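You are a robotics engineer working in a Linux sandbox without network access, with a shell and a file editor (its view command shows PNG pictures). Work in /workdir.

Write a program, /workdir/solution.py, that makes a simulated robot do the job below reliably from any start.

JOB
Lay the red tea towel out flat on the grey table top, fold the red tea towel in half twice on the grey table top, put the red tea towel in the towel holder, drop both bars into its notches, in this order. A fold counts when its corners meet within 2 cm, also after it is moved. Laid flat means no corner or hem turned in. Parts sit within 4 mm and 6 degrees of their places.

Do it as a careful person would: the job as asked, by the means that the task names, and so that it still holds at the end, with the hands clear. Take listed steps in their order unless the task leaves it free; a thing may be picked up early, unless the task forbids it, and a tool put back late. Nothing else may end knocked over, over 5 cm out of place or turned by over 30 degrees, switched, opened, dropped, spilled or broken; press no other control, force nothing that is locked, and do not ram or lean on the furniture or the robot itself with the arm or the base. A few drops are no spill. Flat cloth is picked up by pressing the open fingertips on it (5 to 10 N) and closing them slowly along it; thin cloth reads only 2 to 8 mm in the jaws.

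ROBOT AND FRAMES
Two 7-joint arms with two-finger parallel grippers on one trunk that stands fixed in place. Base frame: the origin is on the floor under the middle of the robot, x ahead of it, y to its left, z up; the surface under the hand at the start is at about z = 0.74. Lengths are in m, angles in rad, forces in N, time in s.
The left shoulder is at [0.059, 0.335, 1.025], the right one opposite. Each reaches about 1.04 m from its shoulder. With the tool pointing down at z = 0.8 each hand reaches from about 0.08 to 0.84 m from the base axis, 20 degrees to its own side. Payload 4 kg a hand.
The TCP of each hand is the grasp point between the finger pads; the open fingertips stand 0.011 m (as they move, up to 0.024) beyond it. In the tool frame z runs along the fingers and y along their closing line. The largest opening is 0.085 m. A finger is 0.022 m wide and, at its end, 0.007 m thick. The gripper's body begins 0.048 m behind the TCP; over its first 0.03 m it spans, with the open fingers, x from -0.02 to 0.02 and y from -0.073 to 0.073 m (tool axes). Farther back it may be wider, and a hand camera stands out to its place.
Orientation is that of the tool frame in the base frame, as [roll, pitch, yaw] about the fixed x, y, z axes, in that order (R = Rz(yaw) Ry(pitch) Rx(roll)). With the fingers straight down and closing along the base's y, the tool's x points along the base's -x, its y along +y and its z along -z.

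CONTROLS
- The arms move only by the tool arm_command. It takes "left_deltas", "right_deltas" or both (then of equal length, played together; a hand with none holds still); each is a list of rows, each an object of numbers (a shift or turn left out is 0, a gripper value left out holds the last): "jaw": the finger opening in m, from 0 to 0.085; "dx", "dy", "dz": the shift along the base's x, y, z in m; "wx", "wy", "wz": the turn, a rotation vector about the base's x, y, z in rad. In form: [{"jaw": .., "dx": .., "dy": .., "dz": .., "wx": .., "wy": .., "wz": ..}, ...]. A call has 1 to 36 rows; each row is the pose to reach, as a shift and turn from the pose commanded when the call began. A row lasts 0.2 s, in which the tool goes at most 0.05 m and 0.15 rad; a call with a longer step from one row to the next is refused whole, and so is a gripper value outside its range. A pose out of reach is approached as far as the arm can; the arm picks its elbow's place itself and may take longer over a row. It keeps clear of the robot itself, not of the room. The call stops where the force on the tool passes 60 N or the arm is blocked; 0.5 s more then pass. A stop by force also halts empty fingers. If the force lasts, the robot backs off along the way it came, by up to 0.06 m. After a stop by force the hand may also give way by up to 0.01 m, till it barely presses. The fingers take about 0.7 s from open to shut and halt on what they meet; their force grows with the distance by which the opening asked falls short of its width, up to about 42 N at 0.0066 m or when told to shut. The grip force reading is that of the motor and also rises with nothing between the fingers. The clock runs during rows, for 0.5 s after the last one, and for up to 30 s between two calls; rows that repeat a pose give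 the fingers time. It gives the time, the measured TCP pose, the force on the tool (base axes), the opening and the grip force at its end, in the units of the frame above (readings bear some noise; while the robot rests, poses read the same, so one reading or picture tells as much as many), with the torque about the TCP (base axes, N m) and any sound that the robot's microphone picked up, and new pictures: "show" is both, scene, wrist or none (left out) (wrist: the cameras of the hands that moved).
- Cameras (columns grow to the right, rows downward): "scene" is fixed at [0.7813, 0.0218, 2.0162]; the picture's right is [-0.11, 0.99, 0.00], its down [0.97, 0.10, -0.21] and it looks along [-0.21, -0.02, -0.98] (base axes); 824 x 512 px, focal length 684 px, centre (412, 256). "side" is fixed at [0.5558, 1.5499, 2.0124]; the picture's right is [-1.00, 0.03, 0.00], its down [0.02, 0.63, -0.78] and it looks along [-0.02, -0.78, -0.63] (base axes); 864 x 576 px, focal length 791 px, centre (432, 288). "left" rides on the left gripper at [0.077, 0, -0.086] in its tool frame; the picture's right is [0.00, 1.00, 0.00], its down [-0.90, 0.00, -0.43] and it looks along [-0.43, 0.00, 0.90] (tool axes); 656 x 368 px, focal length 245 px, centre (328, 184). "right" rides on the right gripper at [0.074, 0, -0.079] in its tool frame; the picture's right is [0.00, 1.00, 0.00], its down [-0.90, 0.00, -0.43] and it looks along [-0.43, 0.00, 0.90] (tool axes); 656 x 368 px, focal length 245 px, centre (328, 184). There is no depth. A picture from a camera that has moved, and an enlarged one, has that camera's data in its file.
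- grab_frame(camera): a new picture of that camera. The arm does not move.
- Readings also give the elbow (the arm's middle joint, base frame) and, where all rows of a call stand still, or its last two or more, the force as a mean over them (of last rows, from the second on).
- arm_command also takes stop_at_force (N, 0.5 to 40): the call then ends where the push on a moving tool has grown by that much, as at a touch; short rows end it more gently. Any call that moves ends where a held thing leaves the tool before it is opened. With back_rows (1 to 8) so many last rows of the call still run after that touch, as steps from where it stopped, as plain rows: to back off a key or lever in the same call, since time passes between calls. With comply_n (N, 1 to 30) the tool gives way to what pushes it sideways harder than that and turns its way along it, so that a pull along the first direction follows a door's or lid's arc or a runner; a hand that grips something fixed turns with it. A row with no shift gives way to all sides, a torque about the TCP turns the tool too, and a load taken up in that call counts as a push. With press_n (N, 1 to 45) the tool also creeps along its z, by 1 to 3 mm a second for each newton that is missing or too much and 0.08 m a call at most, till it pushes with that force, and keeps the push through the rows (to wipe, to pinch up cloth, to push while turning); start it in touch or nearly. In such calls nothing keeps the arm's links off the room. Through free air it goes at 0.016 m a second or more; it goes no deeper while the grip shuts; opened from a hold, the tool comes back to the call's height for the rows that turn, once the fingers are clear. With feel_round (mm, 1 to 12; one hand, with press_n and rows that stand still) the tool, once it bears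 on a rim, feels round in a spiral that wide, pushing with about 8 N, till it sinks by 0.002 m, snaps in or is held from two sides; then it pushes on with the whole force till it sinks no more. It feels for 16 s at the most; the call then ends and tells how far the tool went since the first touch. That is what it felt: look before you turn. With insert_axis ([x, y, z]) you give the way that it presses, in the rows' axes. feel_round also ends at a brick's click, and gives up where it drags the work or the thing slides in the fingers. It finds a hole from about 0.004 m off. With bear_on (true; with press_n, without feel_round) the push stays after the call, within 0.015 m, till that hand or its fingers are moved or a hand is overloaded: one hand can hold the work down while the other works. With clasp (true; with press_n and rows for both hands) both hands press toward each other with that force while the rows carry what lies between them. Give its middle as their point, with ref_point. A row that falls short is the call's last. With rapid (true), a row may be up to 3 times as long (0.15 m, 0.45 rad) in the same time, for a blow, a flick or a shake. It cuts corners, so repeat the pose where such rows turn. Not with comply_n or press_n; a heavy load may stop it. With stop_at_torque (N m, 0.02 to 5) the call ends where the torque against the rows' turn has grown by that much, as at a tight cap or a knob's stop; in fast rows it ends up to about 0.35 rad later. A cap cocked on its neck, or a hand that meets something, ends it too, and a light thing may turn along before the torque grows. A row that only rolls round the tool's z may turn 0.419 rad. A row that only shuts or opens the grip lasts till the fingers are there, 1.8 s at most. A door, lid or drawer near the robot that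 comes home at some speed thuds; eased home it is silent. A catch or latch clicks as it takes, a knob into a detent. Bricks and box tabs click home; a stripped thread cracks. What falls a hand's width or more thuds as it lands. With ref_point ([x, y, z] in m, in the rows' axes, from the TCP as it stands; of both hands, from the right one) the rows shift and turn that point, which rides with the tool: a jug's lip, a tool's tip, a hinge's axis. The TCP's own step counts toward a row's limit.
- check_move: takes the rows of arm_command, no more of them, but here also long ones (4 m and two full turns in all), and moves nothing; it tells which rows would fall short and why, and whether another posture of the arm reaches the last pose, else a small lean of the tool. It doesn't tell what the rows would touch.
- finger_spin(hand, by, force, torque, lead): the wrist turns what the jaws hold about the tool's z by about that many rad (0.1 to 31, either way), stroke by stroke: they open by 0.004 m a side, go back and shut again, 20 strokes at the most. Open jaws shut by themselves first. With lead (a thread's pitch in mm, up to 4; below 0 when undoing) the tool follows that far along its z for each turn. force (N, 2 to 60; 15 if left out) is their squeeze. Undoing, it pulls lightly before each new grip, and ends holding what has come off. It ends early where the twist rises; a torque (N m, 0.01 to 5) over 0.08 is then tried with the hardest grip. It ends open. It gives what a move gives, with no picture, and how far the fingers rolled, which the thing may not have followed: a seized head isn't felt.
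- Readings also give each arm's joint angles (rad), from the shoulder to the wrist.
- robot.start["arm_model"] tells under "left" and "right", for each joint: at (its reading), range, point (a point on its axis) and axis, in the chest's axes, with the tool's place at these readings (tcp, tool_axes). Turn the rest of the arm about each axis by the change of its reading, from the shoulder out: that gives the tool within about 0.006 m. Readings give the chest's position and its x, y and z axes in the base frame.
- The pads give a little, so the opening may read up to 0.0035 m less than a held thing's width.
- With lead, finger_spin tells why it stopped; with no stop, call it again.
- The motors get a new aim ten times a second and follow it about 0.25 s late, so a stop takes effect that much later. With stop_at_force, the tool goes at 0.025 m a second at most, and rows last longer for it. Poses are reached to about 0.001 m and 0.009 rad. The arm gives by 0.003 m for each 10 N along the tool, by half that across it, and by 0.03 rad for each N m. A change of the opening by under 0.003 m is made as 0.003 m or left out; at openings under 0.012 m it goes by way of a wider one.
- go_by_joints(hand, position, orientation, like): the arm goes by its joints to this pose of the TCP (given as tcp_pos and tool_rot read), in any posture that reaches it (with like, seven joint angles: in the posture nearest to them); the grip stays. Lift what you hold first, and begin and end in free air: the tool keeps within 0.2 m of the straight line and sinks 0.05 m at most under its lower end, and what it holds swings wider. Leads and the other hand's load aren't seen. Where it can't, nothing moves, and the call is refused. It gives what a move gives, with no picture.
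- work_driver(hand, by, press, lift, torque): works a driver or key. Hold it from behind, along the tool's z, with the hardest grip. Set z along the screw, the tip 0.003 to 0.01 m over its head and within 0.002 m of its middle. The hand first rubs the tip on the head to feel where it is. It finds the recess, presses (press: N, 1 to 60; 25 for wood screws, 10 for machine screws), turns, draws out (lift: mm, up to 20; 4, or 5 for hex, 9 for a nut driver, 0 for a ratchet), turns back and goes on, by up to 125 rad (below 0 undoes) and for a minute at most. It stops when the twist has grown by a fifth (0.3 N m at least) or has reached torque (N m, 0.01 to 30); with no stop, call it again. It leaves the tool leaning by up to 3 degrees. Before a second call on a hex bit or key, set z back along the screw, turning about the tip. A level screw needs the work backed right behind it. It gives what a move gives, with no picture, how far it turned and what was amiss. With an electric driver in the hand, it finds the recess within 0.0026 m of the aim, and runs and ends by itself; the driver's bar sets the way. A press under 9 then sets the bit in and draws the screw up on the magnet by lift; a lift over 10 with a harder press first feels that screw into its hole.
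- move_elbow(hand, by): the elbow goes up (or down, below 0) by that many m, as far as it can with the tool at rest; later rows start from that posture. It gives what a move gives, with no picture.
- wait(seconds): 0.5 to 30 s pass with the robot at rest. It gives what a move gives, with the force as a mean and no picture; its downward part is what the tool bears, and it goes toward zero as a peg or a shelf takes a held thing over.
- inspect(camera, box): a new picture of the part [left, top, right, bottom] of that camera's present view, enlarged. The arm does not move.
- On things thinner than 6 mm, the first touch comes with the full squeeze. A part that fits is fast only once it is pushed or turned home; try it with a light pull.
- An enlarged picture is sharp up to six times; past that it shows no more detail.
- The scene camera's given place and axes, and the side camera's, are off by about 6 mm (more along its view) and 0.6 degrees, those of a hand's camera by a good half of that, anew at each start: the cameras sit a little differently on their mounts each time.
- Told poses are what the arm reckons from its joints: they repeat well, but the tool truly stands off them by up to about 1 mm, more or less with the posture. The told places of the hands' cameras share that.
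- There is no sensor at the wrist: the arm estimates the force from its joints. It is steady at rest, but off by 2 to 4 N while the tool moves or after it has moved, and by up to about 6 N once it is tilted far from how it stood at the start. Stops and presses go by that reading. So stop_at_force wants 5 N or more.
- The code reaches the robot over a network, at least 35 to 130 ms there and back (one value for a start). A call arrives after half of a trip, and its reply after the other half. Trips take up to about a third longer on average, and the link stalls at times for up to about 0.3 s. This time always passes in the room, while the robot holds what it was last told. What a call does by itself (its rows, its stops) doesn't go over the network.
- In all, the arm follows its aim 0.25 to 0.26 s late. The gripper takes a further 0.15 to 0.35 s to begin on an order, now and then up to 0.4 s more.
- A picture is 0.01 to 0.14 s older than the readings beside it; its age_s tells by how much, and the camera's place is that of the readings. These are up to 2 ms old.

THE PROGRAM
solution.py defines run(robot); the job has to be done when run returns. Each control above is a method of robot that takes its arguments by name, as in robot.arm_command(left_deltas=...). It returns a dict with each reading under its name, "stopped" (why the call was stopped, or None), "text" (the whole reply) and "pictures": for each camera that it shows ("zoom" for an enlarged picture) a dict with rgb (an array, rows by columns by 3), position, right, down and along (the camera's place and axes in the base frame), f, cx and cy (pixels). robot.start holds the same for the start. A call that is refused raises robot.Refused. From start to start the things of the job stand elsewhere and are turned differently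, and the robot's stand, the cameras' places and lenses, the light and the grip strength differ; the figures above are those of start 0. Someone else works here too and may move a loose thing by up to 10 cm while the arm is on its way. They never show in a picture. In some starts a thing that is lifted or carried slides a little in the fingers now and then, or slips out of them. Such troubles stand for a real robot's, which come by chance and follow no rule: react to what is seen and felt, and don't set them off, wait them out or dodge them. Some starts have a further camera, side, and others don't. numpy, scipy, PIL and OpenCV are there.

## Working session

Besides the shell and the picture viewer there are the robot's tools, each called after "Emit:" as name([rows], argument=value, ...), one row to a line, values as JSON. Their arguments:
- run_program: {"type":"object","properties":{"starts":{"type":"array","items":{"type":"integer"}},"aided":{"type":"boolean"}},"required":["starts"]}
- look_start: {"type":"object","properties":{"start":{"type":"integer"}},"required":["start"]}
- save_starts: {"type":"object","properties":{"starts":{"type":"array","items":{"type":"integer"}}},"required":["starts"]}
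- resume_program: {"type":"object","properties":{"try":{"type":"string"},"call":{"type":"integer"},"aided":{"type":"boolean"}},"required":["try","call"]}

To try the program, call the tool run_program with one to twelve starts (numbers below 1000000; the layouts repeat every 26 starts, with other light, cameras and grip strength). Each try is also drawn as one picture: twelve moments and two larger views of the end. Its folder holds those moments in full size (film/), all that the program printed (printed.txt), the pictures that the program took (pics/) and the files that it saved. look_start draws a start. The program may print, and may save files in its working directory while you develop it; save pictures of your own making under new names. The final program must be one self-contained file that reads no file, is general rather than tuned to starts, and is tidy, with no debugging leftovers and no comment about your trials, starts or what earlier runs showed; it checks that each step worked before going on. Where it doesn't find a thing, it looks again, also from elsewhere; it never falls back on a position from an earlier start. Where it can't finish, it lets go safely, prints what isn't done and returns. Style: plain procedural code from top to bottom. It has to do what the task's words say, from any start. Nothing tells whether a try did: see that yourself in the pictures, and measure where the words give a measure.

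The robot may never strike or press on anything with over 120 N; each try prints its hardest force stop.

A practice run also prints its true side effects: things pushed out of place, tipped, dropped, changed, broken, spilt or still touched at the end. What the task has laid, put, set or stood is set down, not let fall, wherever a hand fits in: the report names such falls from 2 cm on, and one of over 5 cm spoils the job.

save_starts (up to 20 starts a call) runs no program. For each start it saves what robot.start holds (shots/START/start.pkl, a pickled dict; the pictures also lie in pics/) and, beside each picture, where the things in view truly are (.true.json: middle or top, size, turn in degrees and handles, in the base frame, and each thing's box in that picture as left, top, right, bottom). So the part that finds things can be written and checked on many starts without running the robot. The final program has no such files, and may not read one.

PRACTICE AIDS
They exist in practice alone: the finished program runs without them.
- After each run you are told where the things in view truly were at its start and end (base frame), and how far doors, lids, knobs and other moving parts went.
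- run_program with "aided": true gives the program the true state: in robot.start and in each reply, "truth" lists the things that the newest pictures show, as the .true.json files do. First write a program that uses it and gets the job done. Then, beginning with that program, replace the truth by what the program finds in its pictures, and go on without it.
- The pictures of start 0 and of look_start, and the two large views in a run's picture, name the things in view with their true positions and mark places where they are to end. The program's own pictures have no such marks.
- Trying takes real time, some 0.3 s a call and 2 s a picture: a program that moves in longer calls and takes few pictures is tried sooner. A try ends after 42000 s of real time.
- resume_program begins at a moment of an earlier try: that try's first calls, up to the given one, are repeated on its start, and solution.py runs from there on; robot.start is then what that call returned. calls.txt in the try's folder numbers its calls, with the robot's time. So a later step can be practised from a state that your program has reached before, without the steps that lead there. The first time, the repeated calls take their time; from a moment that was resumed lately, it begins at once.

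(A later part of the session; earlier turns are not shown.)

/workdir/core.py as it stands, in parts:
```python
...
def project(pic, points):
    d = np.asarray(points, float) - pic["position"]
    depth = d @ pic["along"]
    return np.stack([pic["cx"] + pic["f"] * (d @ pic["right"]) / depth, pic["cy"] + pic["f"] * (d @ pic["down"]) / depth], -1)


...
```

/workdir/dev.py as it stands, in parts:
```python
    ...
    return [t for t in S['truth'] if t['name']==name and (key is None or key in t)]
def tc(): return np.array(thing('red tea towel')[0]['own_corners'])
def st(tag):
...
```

Emit:
run_program(starts=[1,2,3,4,5,6,7,8,9,10,11,12], aided=true)

```text
start 1: the program ran to its end; ended at 6 s after 4 calls; force stops 0; side effects: none; picture: runs/004_start1/film.png
truly, at the start (base frame, m): red tea towel middle [0.559, -0.349, 0.765], its own corners [[0.542, -0.246, 0.746], [0.435, -0.323, 0.741], [0.511, -0.495, 0.741], [0.708, -0.268, 0.741]], 22% lying open; grey table top top [0.678, -0.424, 0.74], turned -90.0 degrees; towel holder top [0.618, -0.724, 0.748], turned -90.0 degrees; dark wooden bar middle [0.386, -0.74, 0.751], turned -4.0 degrees; dark wooden bar middle [0.456, -0.742, 0.751], turned -179.0 degrees; scrap dish middle [0.443, 0.184, 0.751], turned -90.0 degrees; tap handle middle [0.528, 0.324, 0.892], turned -90.0 degrees; ribbed cover nut middle [0.568, 0.324, 0.852], turned -90.0 degrees
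truly, at the end (base frame, m): red tea towel middle [0.559, -0.349, 0.765], its own corners [[0.542, -0.246, 0.746], [0.435, -0.323, 0.741], [0.511, -0.495, 0.741], [0.708, -0.268, 0.741]], 22% lying open; grey table top top [0.678, -0.424, 0.74], turned -90.0 degrees; towel holder top [0.618, -0.724, 0.748], turned -90.0 degrees; dark wooden bar middle [0.386, -0.74, 0.751], turned -4.0 degrees; dark wooden bar middle [0.456, -0.742, 0.751], turned -179.0 degrees; scrap dish middle [0.443, 0.184, 0.751], turned -90.0 degrees; tap handle middle [0.528, 0.324, 0.892], turned -90.0 degrees; ribbed cover nut middle [0.568, 0.324, 0.852], turned -90.0 degrees
[start] t=0.0 real=0 l:[0.375, -0.031, 1.048] w=0.0851 g=0.0 F=[0.0, 0.1, 0.0] r:[0.207, -0.782, 1.024] w=0.0851 g=0.0 F=[0.0, 0.0, -0.1]
       [[0.542, -0.246, 0.746], [0.435, -0.323, 0.741], [0.511, -0.495, 0.741], [0.708, -0.268, 0.741]] 0.22 0.823 
1798475899.071475
[a] t=3.8 real=10 l:[0.374, -0.019, 1.048] w=0.0851 g=0.0 F=[0.2, -0.3, 1.0] r:[0.518, -0.399, 1.02] w=0.0851 g=0.0 F=[0.6, 0.1, -0.8]
       [[0.542, -0.246, 0.746], [0.435, -0.323, 0.741], [0.511, -0.495, 0.741], [0.708, -0.268, 0.741]] 0.22 0.823 
[b] t=5.8 real=15 l:[0.374, -0.019, 1.048] w=0.0851 g=0.1 F=[0.1, 0.1, 0.8] r:[0.52, -0.319, 1.019] w=0.0851 g=0.0 F=[1.1, 0.8, -1.3]
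       [[0.542, -0.246, 0.746], [0.435, -0.323, 0.741], [0.511, -0.495, 0.741], [0.708, -0.268, 0.741]] 0.22 0.823 
1798475915.1837351

start 2: the program ran to its end; ended at 5 s after 4 calls; force stops 0; side effects: none; picture: runs/004_start2/film.png
truly, at the start (base frame, m): red tea towel middle [0.565, -0.261, 0.766], its own corners [[0.564, -0.181, 0.745], [0.472, -0.272, 0.743], [0.509, -0.384, 0.743], [0.692, -0.176, 0.741]], 18% lying open; grey table top top [0.678, -0.374, 0.74], turned -90.0 degrees; towel holder top [0.618, -0.674, 0.748], turned -90.0 degrees; dark wooden bar middle [0.381, -0.644, 0.751], turned -178.0 degrees; dark wooden bar middle [0.453, -0.625, 0.751], turned 178.0 degrees; scrap dish middle [0.443, 0.234, 0.751], turned -90.0 degrees; tap handle middle [0.528, 0.374, 0.892], turned -90.0 degrees; towel holder middle [0.618, -0.674, 0.77], turned -90.0 degrees; ribbed cover nut middle [0.568, 0.374, 0.852], turned -90.0 degrees
truly, at the end (base frame, m): red tea towel middle [0.565, -0.261, 0.766], its own corners [[0.564, -0.181, 0.745], [0.472, -0.272, 0.743], [0.509, -0.384, 0.743], [0.692, -0.176, 0.741]], 18% lying open; grey table top top [0.678, -0.374, 0.74], turned -90.0 degrees; towel holder top [0.618, -0.674, 0.748], turned -90.0 degrees; dark wooden bar middle [0.381, -0.644, 0.751], turned -178.0 degrees; dark wooden bar middle [0.453, -0.625, 0.751], turned 178.0 degrees; tap handle middle [0.528, 0.374, 0.892], turned -90.0 degrees; ribbed cover nut middle [0.568, 0.374, 0.852], turned -90.0 degrees; scrap dish middle [0.443, 0.234, 0.751], turned -90.0 degrees
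[start] t=0.0 real=0 l:[0.543, -0.009, 1.077] w=0.0853 g=0.1 F=[0.0, -0.3, -0.1] r:[0.434, -0.54, 1.11] w=0.0853 g=0.0 F=[0.0, -0.1, 0.0]
       [[0.564, -0.181, 0.745], [0.472, -0.272, 0.743], [0.509, -0.384, 0.743], [0.692, -0.176, 0.741]] 0.18 0.823 
1798475898.2475052
[a] t=2.6 real=8 l:[0.543, 0.068, 1.077] w=0.0853 g=0.1 F=[-0.3, -0.9, -1.2] r:[0.524, -0.312, 1.02] w=0.0853 g=0.1 F=[0.7, -0.7, -0.4]
       [[0.564, -0.181, 0.745], [0.472, -0.272, 0.743], [0.509, -0.384, 0.743], [0.692, -0.176, 0.741]] 0.18 0.823 
[b] t=4.5 real=13 l:[0.544, 0.069, 1.077] w=0.0853 g=0.1 F=[-0.2, -0.2, -1.4] r:[0.526, -0.23, 1.019] w=0.0853 g=0.1 F=[-0.5, -1.1, 0.6]
       [[0.564, -0.181, 0.745], [0.472, -0.272, 0.743], [0.509, -0.384, 0.743], [0.692, -0.176, 0.741]] 0.18 0.823 
1798475912.3657603

start 3: the program ran to its end; ended at 4 s after 4 calls; force stops 0; side effects: none; picture: runs/004_start3/film.png
truly, at the start (base frame, m): red tea towel middle [0.623, -0.325, 0.766], its own corners [[0.62, -0.239, 0.751], [0.535, -0.325, 0.745], [0.6, -0.336, 0.793], [0.773, -0.271, 0.741]], 16% lying open; grey table top top [0.678, -0.424, 0.74], turned -90.0 degrees; towel holder top [0.618, -0.724, 0.748], turned -90.0 degrees; dark wooden bar middle [0.367, -0.697, 0.751], turned 178.0 degrees; dark wooden bar middle [0.454, -0.747, 0.751], turned -176.0 degrees; towel holder middle [0.618, -0.724, 0.77], turned -90.0 degrees; scrap dish middle [0.443, 0.184, 0.751], turned -90.0 degrees
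truly, at the end (base frame, m): red tea towel middle [0.623, -0.325, 0.766], its own corners [[0.62, -0.239, 0.751], [0.535, -0.325, 0.745], [0.6, -0.336, 0.793], [0.773, -0.271, 0.741]], 16% lying open; grey table top top [0.678, -0.424, 0.74], turned -90.0 degrees; towel holder top [0.618, -0.724, 0.748], turned -90.0 degrees; dark wooden bar middle [0.367, -0.697, 0.751], turned 178.0 degrees; dark wooden bar middle [0.454, -0.747, 0.751], turned -176.0 degrees; scrap dish middle [0.443, 0.184, 0.751], turned -90.0 degrees; tap handle middle [0.528, 0.324, 0.892], turned -90.0 degrees
[start] t=0.0 real=0 l:[0.375, -0.03, 1.108] w=0.0852 g=0.1 F=[0.0, 0.0, 0.1] r:[0.494, -0.567, 1.019] w=0.0852 g=0.2 F=[0.1, 0.0, -0.1]
       [[0.62, -0.239, 0.751], [0.535, -0.325, 0.745], [0.6, -0.336, 0.793], [0.773, -0.271, 0.741]] 0.16 0.818 
1798475899.4317255
[a] t=2.4 real=7 l:[0.375, 0.005, 1.108] w=0.0852 g=0.0 F=[-1.6, -0.8, -0.9] r:[0.582, -0.376, 1.02] w=0.0852 g=0.1 F=[-0.1, 0.4, 0.1]
       [[0.62, -0.239, 0.751], [0.535, -0.325, 0.745], [0.6, -0.336, 0.793], [0.773, -0.271, 0.741]] 0.16 0.818 
[b] t=3.6 real=11 l:[0.375, 0.005, 1.108] w=0.0852 g=0.0 F=[-1.4, -0.2, -0.4] r:[0.583, -0.295, 1.021] w=0.0852 g=0.1 F=[0.4, 0.0, 0.4]
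       [[0.62, -0.239, 0.751], [0.535, -0.325, 0.745], [0.6, -0.336, 0.793], [0.773, -0.271, 0.741]] 0.16 0.818 
1798475911.3898494

start 4: the program ran to its end; ended at 5 s after 4 calls; force stops 0; side effects: none; picture: runs/004_start4/film.png
truly, at the start (base frame, m): red tea towel middle [0.515, -0.192, 0.768], its own corners [[0.454, -0.115, 0.741], [0.408, -0.239, 0.741], [0.56, -0.327, 0.751], [0.623, -0.097, 0.741]], 20% lying open; grey table top top [0.578, -0.374, 0.74], turned -90.0 degrees; towel holder top [0.518, -0.674, 0.748], turned -90.0 degrees; dark wooden bar middle [0.274, -0.641, 0.751], turned -178.0 degrees; dark wooden bar middle [0.334, -0.633, 0.751], turned 176.0 degrees; towel holder middle [0.518, -0.674, 0.77], turned -90.0 degrees; scrap dish middle [0.343, 0.234, 0.751], turned -90.0 degrees; tap handle middle [0.429, 0.374, 0.892], turned -90.0 degrees
truly, at the end (base frame, m): red tea towel middle [0.515, -0.192, 0.768], its own corners [[0.454, -0.115, 0.741], [0.408, -0.239, 0.741], [0.56, -0.327, 0.751], [0.623, -0.097, 0.741]], 20% lying open; grey table top top [0.578, -0.374, 0.74], turned -90.0 degrees; towel holder top [0.518, -0.674, 0.748], turned -90.0 degrees; dark wooden bar middle [0.274, -0.641, 0.751], turned -178.0 degrees; dark wooden bar middle [0.334, -0.633, 0.751], turned 176.0 degrees; tap handle middle [0.429, 0.374, 0.892], turned -90.0 degrees; ribbed cover nut middle [0.468, 0.374, 0.852], turned -90.0 degrees; scrap dish middle [0.343, 0.234, 0.751], turned -90.0 degrees
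[start] t=0.0 real=0 l:[0.376, -0.011, 1.094] w=0.0851 g=0.2 F=[0.0, 0.0, 0.0] r:[0.454, -0.6, 1.044] w=0.0851 g=0.0 F=[-0.3, 0.5, -0.2]
       [[0.454, -0.115, 0.741], [0.408, -0.239, 0.741], [0.56, -0.327, 0.751], [0.623, -0.097, 0.741]] 0.2 0.835 
1798475929.5826561
[a] t=2.5 real=6 l:[0.376, 0.138, 1.095] w=0.0851 g=0.1 F=[0.1, -1.7, 0.6] r:[0.475, -0.242, 1.021] w=0.0851 g=0.0 F=[-1.8, 1.6, 0.0]
       [[0.454, -0.115, 0.741], [0.408, -0.239, 0.741], [0.56, -0.327, 0.751], [0.623, -0.097, 0.741]] 0.2 0.835 
[b] t=4.4 real=10 l:[0.376, 0.138, 1.095] w=0.0851 g=0.0 F=[-0.7, -1.0, 0.4] r:[0.475, -0.163, 1.019] w=0.0851 g=0.1 F=[-1.9, 0.4, -0.1]
       [[0.454, -0.115, 0.741], [0.408, -0.239, 0.741], [0.56, -0.327, 0.751], [0.623, -0.097, 0.741]] 0.2 0.835 
1798475940.4422877

start 5: the program ran to its end; ended at 4 s after 4 calls; force stops 0; side effects: none; picture: runs/004_start5/film.png
truly, at the start (base frame, m): red tea towel middle [0.52, 0.228, 0.767], its own corners [[0.498, 0.309, 0.741], [0.44, 0.201, 0.742], [0.504, 0.187, 0.786], [0.647, 0.336, 0.749]], 17% lying open; grey table top top [0.678, 0.026, 0.74], turned -90.0 degrees; towel holder top [0.618, -0.274, 0.748], turned -90.0 degrees; dark wooden bar middle [0.394, -0.242, 0.751], turned 178.0 degrees; dark wooden bar middle [0.445, -0.279, 0.751], turned 179.0 degrees; towel holder middle [0.618, -0.274, 0.77], turned -90.0 degrees
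truly, at the end (base frame, m): red tea towel middle [0.52, 0.228, 0.767], its own corners [[0.498, 0.309, 0.741], [0.44, 0.201, 0.742], [0.504, 0.187, 0.786], [0.647, 0.336, 0.749]], 17% lying open; grey table top top [0.678, 0.026, 0.74], turned -90.0 degrees; towel holder top [0.618, -0.274, 0.748], turned -90.0 degrees; dark wooden bar middle [0.394, -0.242, 0.751], turned 178.0 degrees; dark wooden bar middle [0.445, -0.279, 0.751], turned 179.0 degrees; towel holder middle [0.618, -0.274, 0.77], turned -90.0 degrees
[start] t=0.0 real=0 l:[0.444, 0.12, 1.08] w=0.0853 g=0.0 F=[0.2, 0.0, 0.0] r:[0.424, -0.179, 1.068] w=0.0853 g=0.1 F=[-0.1, 0.0, -0.1]
       [[0.498, 0.309, 0.741], [0.44, 0.201, 0.742], [0.504, 0.187, 0.786], [0.647, 0.336, 0.749]] 0.17 0.826 
1798475898.110582
[a] t=2.2 real=6 l:[0.48, 0.277, 1.02] w=0.0853 g=0.1 F=[1.5, -0.6, -0.7] r:[0.424, -0.179, 1.068] w=0.0853 g=0.1 F=[0.3, 0.0, 0.1]
       [[0.498, 0.309, 0.741], [0.44, 0.201, 0.742], [0.504, 0.187, 0.786], [0.647, 0.336, 0.749]] 0.17 0.826 
[b] t=4.0 real=11 l:[0.48, 0.199, 1.02] w=0.0853 g=0.1 F=[0.2, -0.3, -0.4] r:[0.424, -0.179, 1.068] w=0.0853 g=0.0 F=[0.5, 0.1, 0.2]
       [[0.498, 0.309, 0.741], [0.44, 0.201, 0.742], [0.504, 0.187, 0.786], [0.647, 0.336, 0.749]] 0.17 0.826 
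1798475909.2977276

start 6: the program ran to its end; ended at 4 s after 4 calls; force stops 0; side effects: none; picture: runs/004_start6/film.png
truly, at the start (base frame, m): red tea towel middle [0.636, 0.251, 0.766], its own corners [[0.661, 0.335, 0.741], [0.558, 0.281, 0.747], [0.553, 0.113, 0.741], [0.783, 0.217, 0.741]], 21% lying open; grey table top top [0.778, 0.026, 0.74], turned -90.0 degrees; towel holder top [0.718, -0.274, 0.748], turned -90.0 degrees; dark wooden bar middle [0.495, -0.264, 0.751], turned -179.0 degrees; dark wooden bar middle [0.554, -0.252, 0.751], turned -178.0 degrees; towel holder middle [0.718, -0.274, 0.77], turned -90.0 degrees
truly, at the end (base frame, m): red tea towel middle [0.636, 0.251, 0.766], its own corners [[0.661, 0.335, 0.741], [0.558, 0.281, 0.747], [0.553, 0.113, 0.741], [0.783, 0.217, 0.741]], 21% lying open; grey table top top [0.778, 0.026, 0.74], turned -90.0 degrees; towel holder top [0.718, -0.274, 0.748], turned -90.0 degrees; dark wooden bar middle [0.495, -0.264, 0.751], turned -179.0 degrees; dark wooden bar middle [0.554, -0.252, 0.751], turned -178.0 degrees; towel holder middle [0.718, -0.274, 0.77], turned -90.0 degrees
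[start] t=0.0 real=0 l:[0.517, 0.164, 1.036] w=0.0853 g=0.1 F=[0.0, -0.2, -0.1] r:[0.505, -0.198, 1.05] w=0.0853 g=0.1 F=[0.0, 0.0, 0.0]
       [[0.661, 0.335, 0.741], [0.558, 0.281, 0.747], [0.553, 0.113, 0.741], [0.783, 0.217, 0.741]] 0.21 0.829 
1798475897.8551729
[a] t=2.2 real=6 l:[0.596, 0.3, 1.02] w=0.0853 g=0.0 F=[-0.4, 0.8, -0.5] r:[0.505, -0.198, 1.05] w=0.0853 g=0.0 F=[-0.1, 0.5, 0.4]
       [[0.661, 0.335, 0.741], [0.558, 0.281, 0.747], [0.553, 0.113, 0.741], [0.783, 0.217, 0.741]] 0.21 0.829 
[b] t=4.0 real=11 l:[0.596, 0.223, 1.02] w=0.0853 g=0.1 F=[1.1, 1.8, 1.4] r:[0.505, -0.198, 1.05] w=0.0853 g=0.1 F=[-0.4, 0.1, 0.2]
       [[0.661, 0.335, 0.741], [0.558, 0.281, 0.747], [0.553, 0.113, 0.741], [0.783, 0.217, 0.741]] 0.21 0.829 
1798475909.8510606

start 7: the program ran to its end; ended at 3 s after 4 calls; force stops 0; side effects: none; picture: runs/004_start7/film.png
truly, at the start (base frame, m): red tea towel middle [0.447, -0.008, 0.765], its own corners [[0.405, 0.076, 0.741], [0.352, -0.029, 0.741], [0.446, -0.041, 0.786], [0.6, 0.091, 0.743]], 21% lying open; grey table top top [0.578, -0.174, 0.74], turned -90.0 degrees; towel holder top [0.518, -0.474, 0.748], turned -90.0 degrees; dark wooden bar middle [0.271, -0.492, 0.751], turned -179.0 degrees; dark wooden bar middle [0.327, -0.404, 0.751], turned -176.0 degrees; towel holder middle [0.518, -0.474, 0.77], turned -90.0 degrees
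truly, at the end (base frame, m): red tea towel middle [0.447, -0.008, 0.765], its own corners [[0.405, 0.076, 0.741], [0.352, -0.029, 0.741], [0.446, -0.041, 0.786], [0.6, 0.091, 0.743]], 21% lying open; grey table top top [0.578, -0.174, 0.74], turned -90.0 degrees; towel holder top [0.518, -0.474, 0.748], turned -90.0 degrees; dark wooden bar middle [0.271, -0.492, 0.751], turned -179.0 degrees; dark wooden bar middle [0.327, -0.404, 0.751], turned -176.0 degrees; towel holder middle [0.518, -0.474, 0.77], turned -90.0 degrees
[start] t=0.0 real=0 l:[0.544, 0.01, 1.086] w=0.0852 g=0.0 F=[0.0, 0.2, -0.1] r:[0.454, -0.558, 1.056] w=0.0852 g=0.1 F=[0.0, 0.1, 0.0]
       [[0.405, 0.076, 0.741], [0.352, -0.029, 0.741], [0.446, -0.041, 0.786], [0.6, 0.091, 0.743]] 0.21 0.816 
1798475930.405671
[a] t=1.6 real=4 l:[0.406, 0.042, 1.02] w=0.0852 g=0.0 F=[0.8, -0.8, -1.4] r:[0.454, -0.558, 1.056] w=0.0852 g=0.1 F=[-0.3, -0.1, 0.5]
       [[0.405, 0.076, 0.741], [0.352, -0.029, 0.741], [0.446, -0.041, 0.786], [0.6, 0.091, 0.743]] 0.21 0.816 
[b] t=2.6 real=7 l:[0.408, -0.039, 1.02] w=0.0852 g=0.0 F=[0.5, 0.2, -0.3] r:[0.453, -0.559, 1.056] w=0.0852 g=0.1 F=[-0.2, 0.0, 0.8]
       [[0.405, 0.076, 0.741], [0.352, -0.029, 0.741], [0.446, -0.041, 0.786], [0.6, 0.091, 0.743]] 0.21 0.816 
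1798475937.7417622

start 8: the program ran to its end; ended at 5 s after 4 calls; force stops 0; side effects: none; picture: runs/004_start8/film.png
truly, at the start (base frame, m): red tea towel middle [0.452, -0.046, 0.768], its own corners [[0.458, 0.04, 0.741], [0.369, -0.033, 0.741], [0.373, -0.175, 0.769], [0.607, -0.019, 0.741]], 19% lying open; grey table top top [0.578, -0.174, 0.74], turned -90.0 degrees; towel holder top [0.518, -0.474, 0.748], turned -90.0 degrees; dark wooden bar middle [0.264, -0.445, 0.751], turned 178.0 degrees; dark wooden bar middle [0.332, -0.449, 0.751], turned 173.0 degrees; towel holder middle [0.518, -0.474, 0.77], turned -90.0 degrees
truly, at the end (base frame, m): red tea towel middle [0.452, -0.046, 0.768], its own corners [[0.458, 0.04, 0.741], [0.369, -0.033, 0.741], [0.373, -0.175, 0.769], [0.607, -0.019, 0.741]], 19% lying open; grey table top top [0.578, -0.174, 0.74], turned -90.0 degrees; towel holder top [0.518, -0.474, 0.748], turned -90.0 degrees; dark wooden bar middle [0.264, -0.445, 0.751], turned 178.0 degrees; dark wooden bar middle [0.332, -0.449, 0.751], turned 173.0 degrees; scrap dish middle [0.343, 0.434, 0.751], turned -90.0 degrees; tap handle middle [0.429, 0.574, 0.892], turned -90.0 degrees; ribbed cover nut middle [0.468, 0.574, 0.852], turned -90.0 degrees
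[start] t=0.0 real=0 l:[0.376, 0.013, 1.01] w=0.0852 g=0.0 F=[0.0, 0.0, 0.0] r:[0.437, -0.606, 1.047] w=0.0852 g=0.1 F=[-0.1, 0.0, 0.0]
       [[0.458, 0.04, 0.741], [0.369, -0.033, 0.741], [0.373, -0.175, 0.769], [0.607, -0.019, 0.741]] 0.19 0.825 
1798475932.2481034
[a] t=3.6 real=8 l:[0.376, 0.284, 1.01] w=0.0852 g=0.1 F=[-1.3, -1.0, 2.2] r:[0.412, -0.095, 1.02] w=0.0852 g=0.1 F=[-0.6, -0.7, -1.5]
       [[0.458, 0.04, 0.741], [0.369, -0.033, 0.741], [0.373, -0.175, 0.769], [0.607, -0.019, 0.741]] 0.19 0.825 
[b] t=4.7 real=11 l:[0.376, 0.284, 1.01] w=0.0852 g=0.1 F=[-1.2, -0.1, 1.5] r:[0.412, -0.017, 1.019] w=0.0852 g=0.0 F=[-0.5, -0.9, -1.1]
       [[0.458, 0.04, 0.741], [0.369, -0.033, 0.741], [0.373, -0.175, 0.769], [0.607, -0.019, 0.741]] 0.19 0.825 
1798475943.5426598

start 9: the program ran to its end; ended at 4 s after 4 calls; force stops 0; side effects: none; picture: runs/004_start9/film.png
truly, at the start (base frame, m): red tea towel middle [0.598, -0.181, 0.764], its own corners [[0.535, -0.102, 0.742], [0.479, -0.191, 0.741], [0.603, -0.205, 0.793], [0.741, -0.143, 0.741]], 18% lying open; grey table top top [0.728, -0.324, 0.74], turned -90.0 degrees; towel holder top [0.668, -0.624, 0.748], turned -90.0 degrees; dark wooden bar middle [0.426, -0.622, 0.751], turned -179.0 degrees; dark wooden bar middle [0.494, -0.623, 0.751], turned -176.0 degrees; towel holder middle [0.668, -0.624, 0.77], turned -90.0 degrees
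truly, at the end (base frame, m): red tea towel middle [0.598, -0.181, 0.764], its own corners [[0.535, -0.102, 0.742], [0.479, -0.191, 0.741], [0.603, -0.205, 0.793], [0.741, -0.143, 0.741]], 18% lying open; grey table top top [0.728, -0.324, 0.74], turned -90.0 degrees; towel holder top [0.668, -0.624, 0.748], turned -90.0 degrees; dark wooden bar middle [0.426, -0.622, 0.751], turned -179.0 degrees; dark wooden bar middle [0.494, -0.623, 0.751], turned -176.0 degrees; scrap dish middle [0.493, 0.284, 0.751], turned -90.0 degrees; tap handle middle [0.579, 0.424, 0.892], turned -90.0 degrees; ribbed cover nut middle [0.618, 0.424, 0.852], turned -90.0 degrees
[start] t=0.0 real=0 l:[0.374, -0.042, 1.089] w=0.0853 g=0.1 F=[0.0, 0.0, 0.0] r:[0.43, -0.456, 1.072] w=0.0853 g=0.1 F=[-0.5, 0.1, -0.4]
       [[0.535, -0.102, 0.742], [0.479, -0.191, 0.741], [0.603, -0.205, 0.793], [0.741, -0.143, 0.741]] 0.18 0.807 
1798475929.3466198
[a] t=2.0 real=5 l:[0.374, 0.149, 1.089] w=0.0853 g=0.0 F=[2.7, -0.8, 0.3] r:[0.558, -0.231, 1.02] w=0.0853 g=0.0 F=[0.9, 1.0, -1.0]
       [[0.535, -0.102, 0.742], [0.479, -0.191, 0.741], [0.603, -0.205, 0.793], [0.741, -0.143, 0.741]] 0.18 0.807 
[b] t=3.8 real=9 l:[0.374, 0.149, 1.089] w=0.0853 g=0.0 F=[0.8, -1.2, -1.2] r:[0.558, -0.152, 1.02] w=0.0853 g=0.0 F=[-0.4, 0.5, -1.6]
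       [[0.535, -0.102, 0.742], [0.479, -0.191, 0.741], [0.603, -0.205, 0.793], [0.741, -0.143, 0.741]] 0.18 0.807 
1798475939.3747451

start 10: the program ran to its end; ended at 2 s after 4 calls; force stops 0; side effects: none; picture: runs/004_start10/film.png
truly, at the start (base frame, m): red tea towel middle [0.669, 0.098, 0.764], its own corners [[0.633, 0.19, 0.751], [0.564, 0.09, 0.742], [0.658, -0.049, 0.751], [0.82, 0.161, 0.741]], 21% lying open; grey table top top [0.728, -0.024, 0.74], turned -90.0 degrees; towel holder top [0.668, -0.324, 0.748], turned -90.0 degrees; dark wooden bar middle [0.417, -0.328, 0.751], turned -2.0 degrees; dark wooden bar middle [0.485, -0.339, 0.751], turned 178.0 degrees; towel holder middle [0.668, -0.324, 0.77], turned -90.0 degrees
truly, at the end (base frame, m): red tea towel middle [0.669, 0.098, 0.764], its own corners [[0.633, 0.19, 0.751], [0.564, 0.09, 0.742], [0.658, -0.049, 0.751], [0.82, 0.161, 0.741]], 21% lying open; grey table top top [0.728, -0.024, 0.74], turned -90.0 degrees; towel holder top [0.668, -0.324, 0.748], turned -90.0 degrees; dark wooden bar middle [0.417, -0.328, 0.751], turned -2.0 degrees; dark wooden bar middle [0.485, -0.339, 0.751], turned 178.0 degrees; towel holder middle [0.668, -0.324, 0.77], turned -90.0 degrees
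[start] t=0.0 real=0 l:[0.514, 0.177, 1.041] w=0.0851 g=0.0 F=[-0.1, 0.2, 0.0] r:[0.512, -0.336, 1.037] w=0.0851 g=0.0 F=[0.0, 0.0, 0.0]
       [[0.633, 0.19, 0.751], [0.564, 0.09, 0.742], [0.658, -0.049, 0.751], [0.82, 0.161, 0.741]] 0.21 0.821 
1798475931.3734174
[a] t=1.2 real=4 l:[0.629, 0.148, 1.02] w=0.0851 g=0.1 F=[-3.6, -1.4, 0.5] r:[0.512, -0.336, 1.037] w=0.0851 g=0.1 F=[0.4, 0.0, 1.3]
       [[0.633, 0.19, 0.751], [0.564, 0.09, 0.742], [0.658, -0.049, 0.751], [0.82, 0.161, 0.741]] 0.21 0.821 
[b] t=2.2 real=7 l:[0.629, 0.069, 1.02] w=0.0851 g=0.0 F=[-1.9, -0.1, 0.5] r:[0.512, -0.336, 1.037] w=0.0851 g=0.1 F=[0.5, 0.3, 1.6]
       [[0.633, 0.19, 0.751], [0.564, 0.09, 0.742], [0.658, -0.049, 0.751], [0.82, 0.161, 0.741]] 0.21 0.821 
1798475938.747797

start 11: the program ran to its end; ended at 4 s after 4 calls; force stops 0; side effects: none; picture: runs/004_start11/film.png
truly, at the start (base frame, m): red tea towel middle [0.568, -0.104, 0.767], its own corners [[0.526, -0.025, 0.742], [0.468, -0.141, 0.744], [0.629, -0.243, 0.741], [0.663, 0.013, 0.741]], 20% lying open; grey table top top [0.678, -0.324, 0.74], turned -90.0 degrees; towel holder top [0.618, -0.624, 0.748], turned -90.0 degrees; dark wooden bar middle [0.376, -0.602, 0.751], turned 172.0 degrees; dark wooden bar middle [0.454, -0.64, 0.751], turned -178.0 degrees; towel holder middle [0.618, -0.624, 0.77], turned -90.0 degrees
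truly, at the end (base frame, m): red tea towel middle [0.568, -0.104, 0.767], its own corners [[0.526, -0.025, 0.742], [0.468, -0.141, 0.744], [0.629, -0.243, 0.741], [0.663, 0.013, 0.741]], 20% lying open; grey table top top [0.678, -0.324, 0.74], turned -90.0 degrees; towel holder top [0.618, -0.624, 0.748], turned -90.0 degrees; dark wooden bar middle [0.376, -0.602, 0.751], turned 172.0 degrees; dark wooden bar middle [0.454, -0.64, 0.751], turned -178.0 degrees; tap handle middle [0.529, 0.424, 0.892], turned -90.0 degrees; ribbed cover nut middle [0.568, 0.424, 0.852], turned -90.0 degrees; scrap dish middle [0.443, 0.284, 0.751], turned -90.0 degrees
[start] t=0.0 real=0 l:[0.454, -0.074, 1.098] w=0.0852 g=0.0 F=[0.0, 0.0, 0.0] r:[0.474, -0.527, 1.076] w=0.0852 g=0.1 F=[0.0, 0.0, 0.1]
       [[0.526, -0.025, 0.742], [0.468, -0.141, 0.744], [0.629, -0.243, 0.741], [0.663, 0.013, 0.741]] 0.2 0.829 
1798475928.7378137
[a] t=3.2 real=6 l:[0.454, 0.225, 1.098] w=0.0852 g=0.2 F=[-1.5, -0.6, 1.4] r:[0.528, -0.154, 1.019] w=0.0852 g=0.1 F=[0.1, -1.6, 1.0]
       [[0.526, -0.025, 0.742], [0.468, -0.141, 0.744], [0.629, -0.243, 0.741], [0.663, 0.013, 0.741]] 0.2 0.829 
[b] t=4.3 real=9 l:[0.454, 0.225, 1.098] w=0.0852 g=0.1 F=[-1.6, -0.5, 1.2] r:[0.528, -0.074, 1.021] w=0.0852 g=0.0 F=[0.4, -1.2, 1.1]
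       [[0.526, -0.025, 0.742], [0.468, -0.141, 0.744], [0.629, -0.243, 0.741], [0.663, 0.013, 0.741]] 0.2 0.829 
1798475938.5885518

start 12: the program ran to its end; ended at 2 s after 4 calls; force stops 0; side effects: none; picture: runs/004_start12/film.png
truly, at the start (base frame, m): red tea towel middle [0.566, 0.148, 0.766], its own corners [[0.598, 0.241, 0.741], [0.469, 0.191, 0.741], [0.51, -0.026, 0.741], [0.712, 0.184, 0.741]], 23% lying open; grey table top top [0.678, 0.026, 0.74], turned -90.0 degrees; towel holder top [0.618, -0.274, 0.748], turned -90.0 degrees; dark wooden bar middle [0.38, -0.238, 0.751], turned -8.0 degrees; dark wooden bar middle [0.446, -0.291, 0.751], turned 179.0 degrees; towel holder middle [0.618, -0.274, 0.77], turned -90.0 degrees
truly, at the end (base frame, m): red tea towel middle [0.566, 0.148, 0.766], its own corners [[0.598, 0.241, 0.741], [0.469, 0.191, 0.741], [0.51, -0.026, 0.741], [0.712, 0.184, 0.741]], 23% lying open; grey table top top [0.678, 0.026, 0.74], turned -90.0 degrees; towel holder top [0.618, -0.274, 0.748], turned -90.0 degrees; dark wooden bar middle [0.38, -0.238, 0.751], turned -8.0 degrees; dark wooden bar middle [0.446, -0.291, 0.751], turned 179.0 degrees; towel holder middle [0.618, -0.274, 0.77], turned -90.0 degrees
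[start] t=0.0 real=0 l:[0.509, 0.19, 1.026] w=0.0851 g=0.0 F=[0.0, 0.1, 0.1] r:[0.487, -0.242, 1.004] w=0.0851 g=0.2 F=[0.0, 0.2, 0.1]
       [[0.598, 0.241, 0.741], [0.469, 0.191, 0.741], [0.51, -0.026, 0.741], [0.712, 0.184, 0.741]] 0.23 0.82 
1798475898.1012754
[a] t=1.3 real=4 l:[0.526, 0.198, 1.02] w=0.0851 g=0.2 F=[-0.9, -1.0, 0.2] r:[0.487, -0.242, 1.004] w=0.0851 g=0.1 F=[0.1, 0.3, 0.2]
       [[0.598, 0.241, 0.741], [0.469, 0.191, 0.741], [0.51, -0.026, 0.741], [0.712, 0.184, 0.741]] 0.23 0.82 
[b] t=2.4 real=7 l:[0.526, 0.117, 1.02] w=0.0851 g=0.0 F=[-0.3, 0.4, 0.5] r:[0.487, -0.243, 1.004] w=0.0851 g=0.2 F=[0.6, 0.1, 0.0]
       [[0.598, 0.241, 0.741], [0.469, 0.191, 0.741], [0.51, -0.026, 0.741], [0.712, 0.184, 0.741]] 0.23 0.82 
1798475905.7341328
```

```bash
cd /workdir; for d in $(ls -d runs/* | tail -12); do echo $d $(grep '^17' $d/printed.txt | cut -c7-10); done
```

```text
runs/004_start1 5899 5915
runs/004_start10 5931 5938
runs/004_start11 5928 5938
runs/004_start12 5898 5905
runs/004_start2 5898 5912
runs/004_start3 5899 5911
runs/004_start4 5929 5940
runs/004_start5 5898 5909
runs/004_start6 5897 5909
runs/004_start7 5930 5937
runs/004_start8 5932 5943
runs/004_start9 5929 5939
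```

```bash
cd /workdir
cat > /tmp/a.py <<'E'
import json,numpy as np,cv2
exec(open('core.py').read())
ims=[]
for s in range(1,13):
    f=f'runs/004_start{s}/pics/002_zoom'
    pic={k:np.array(v) for k,v in json.load(open(f+'.json')).items()}; im=cv2.imread(f+'.png')
    t=json.load(open(f'shots/{s}/pics/000_scene.true.json'))['things'][0]
    c=project(pic,t['centre'])
    for i,u in enumerate(project(pic,t['own_corners'])):
        cv2.circle(im,tuple(int(x) for x in u),7,(0,255,0),1); cv2.putText(im,str(i),(int(u[0])+8,int(u[1])),0,0.5,(255,0,0),1)
    x=int(np.clip(c[0]-185,0,656-370)); ims.append(im[:,x:x+370])
cv2.imwrite('/tmp/m.png',np.vstack([np.hstack(ims[i:i+4]) for i in range(0,12,4)]))
E
python3 /tmp/a.py
```

```text
(no output)
```

View /tmp/m.png

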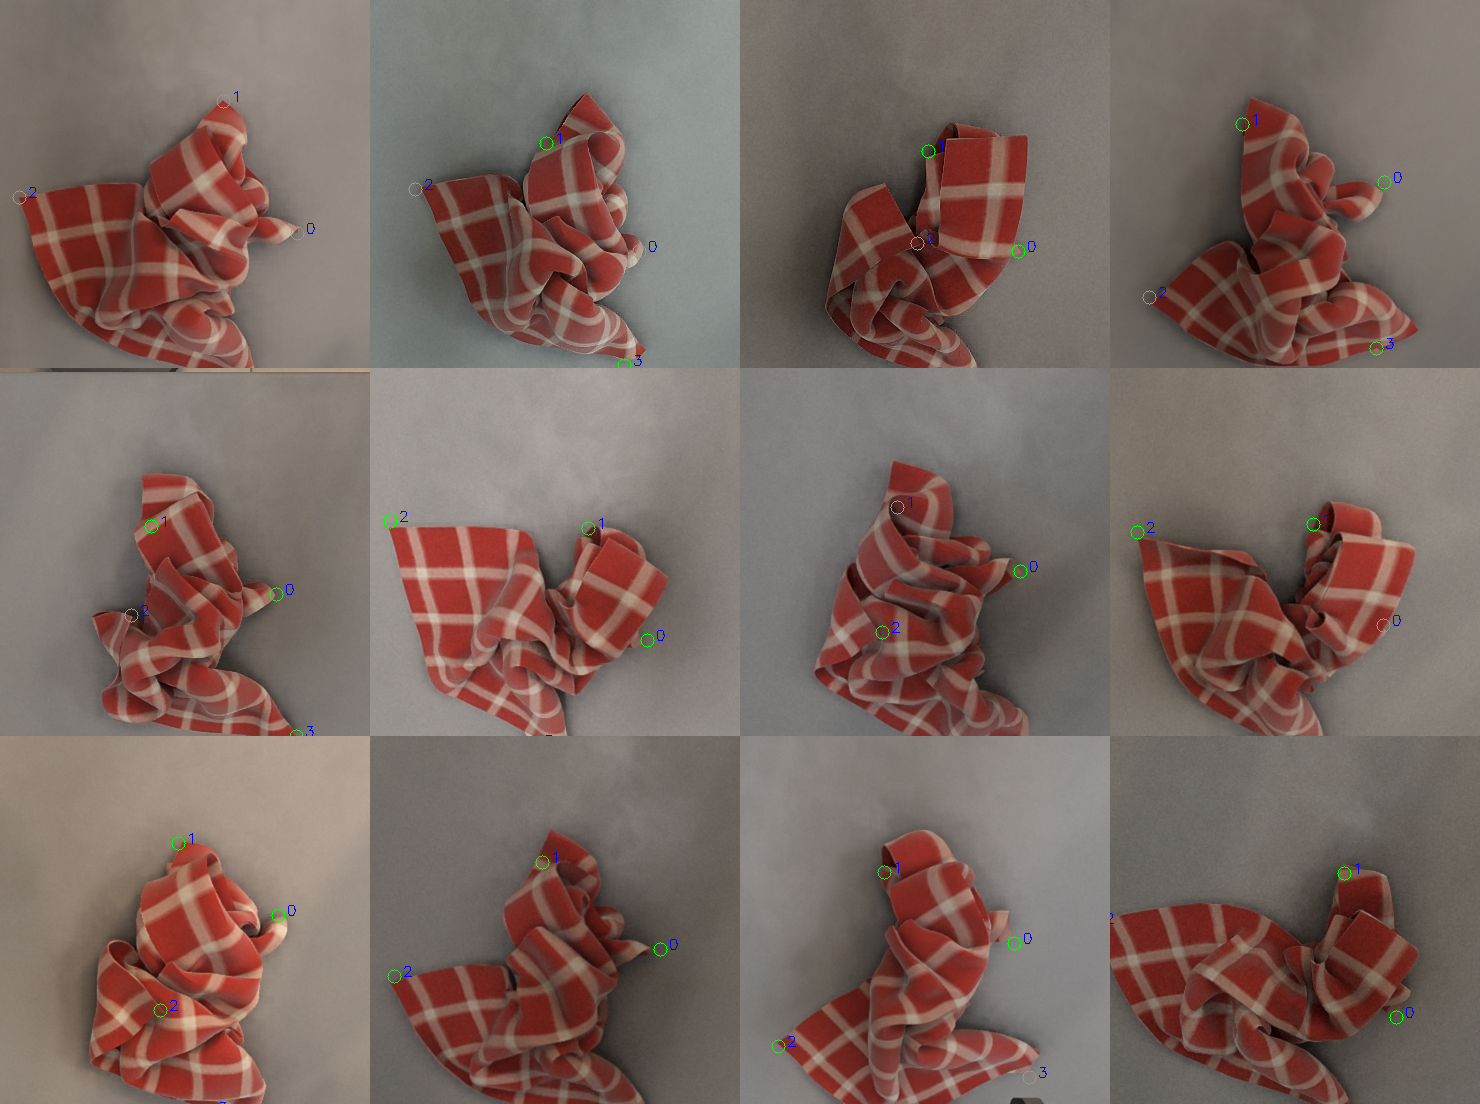

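```bash
cd /workdir
cat > /tmp/a.py <<'E'
import json,numpy as np,cv2
exec(open('core.py').read())
f='runs/003_start0/pics/019_zoom'
pic={k:np.array(v) for k,v in json.load(open(f+'.json')).items()}; im=cv2.imread(f+'.png')
X,Y=np.meshgrid(np.arange(0.3,0.82,0.0005),np.arange(-0.03,0.37,0.0005))
u=project(pic,np.stack([X,Y,X*0+0.741],-1)).astype(np.float32)
o=cv2.remap(im,u[...,0],u[...,1],cv2.INTER_CUBIC); cv2.imwrite('/tmp/m.png',o)
g=o[...,1].astype(float)
from scipy.signal import find_peaks
print(np.diff(find_peaks(cv2.GaussianBlur(g,(0,0),4)[290],prominence=20)[0])/2, np.diff(find_peaks(cv2.GaussianBlur(g,(0,0),4)[:,560],prominence=20)[0])/2)
E
python3 /tmp/a.py
```

```text
[32.5 43.5 43.5 44.  44.5 45.  44.  43. ] [42.5 43.5 40.5 42.5 42. ]
```

View /tmp/m.png

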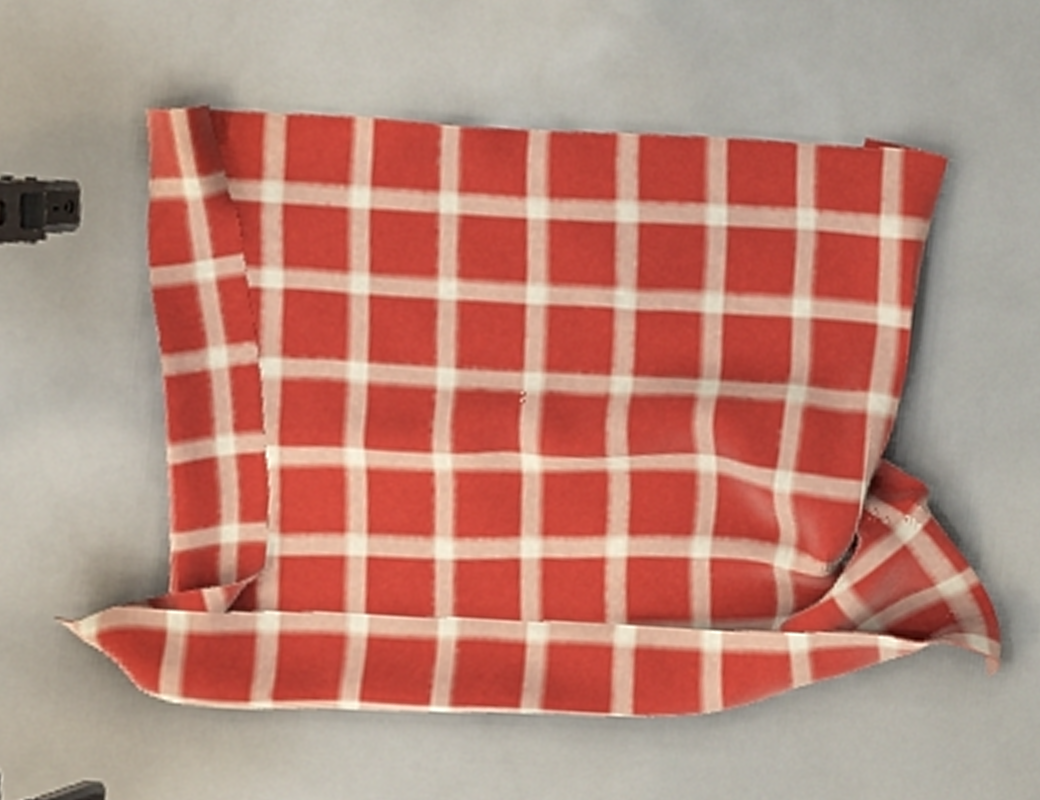

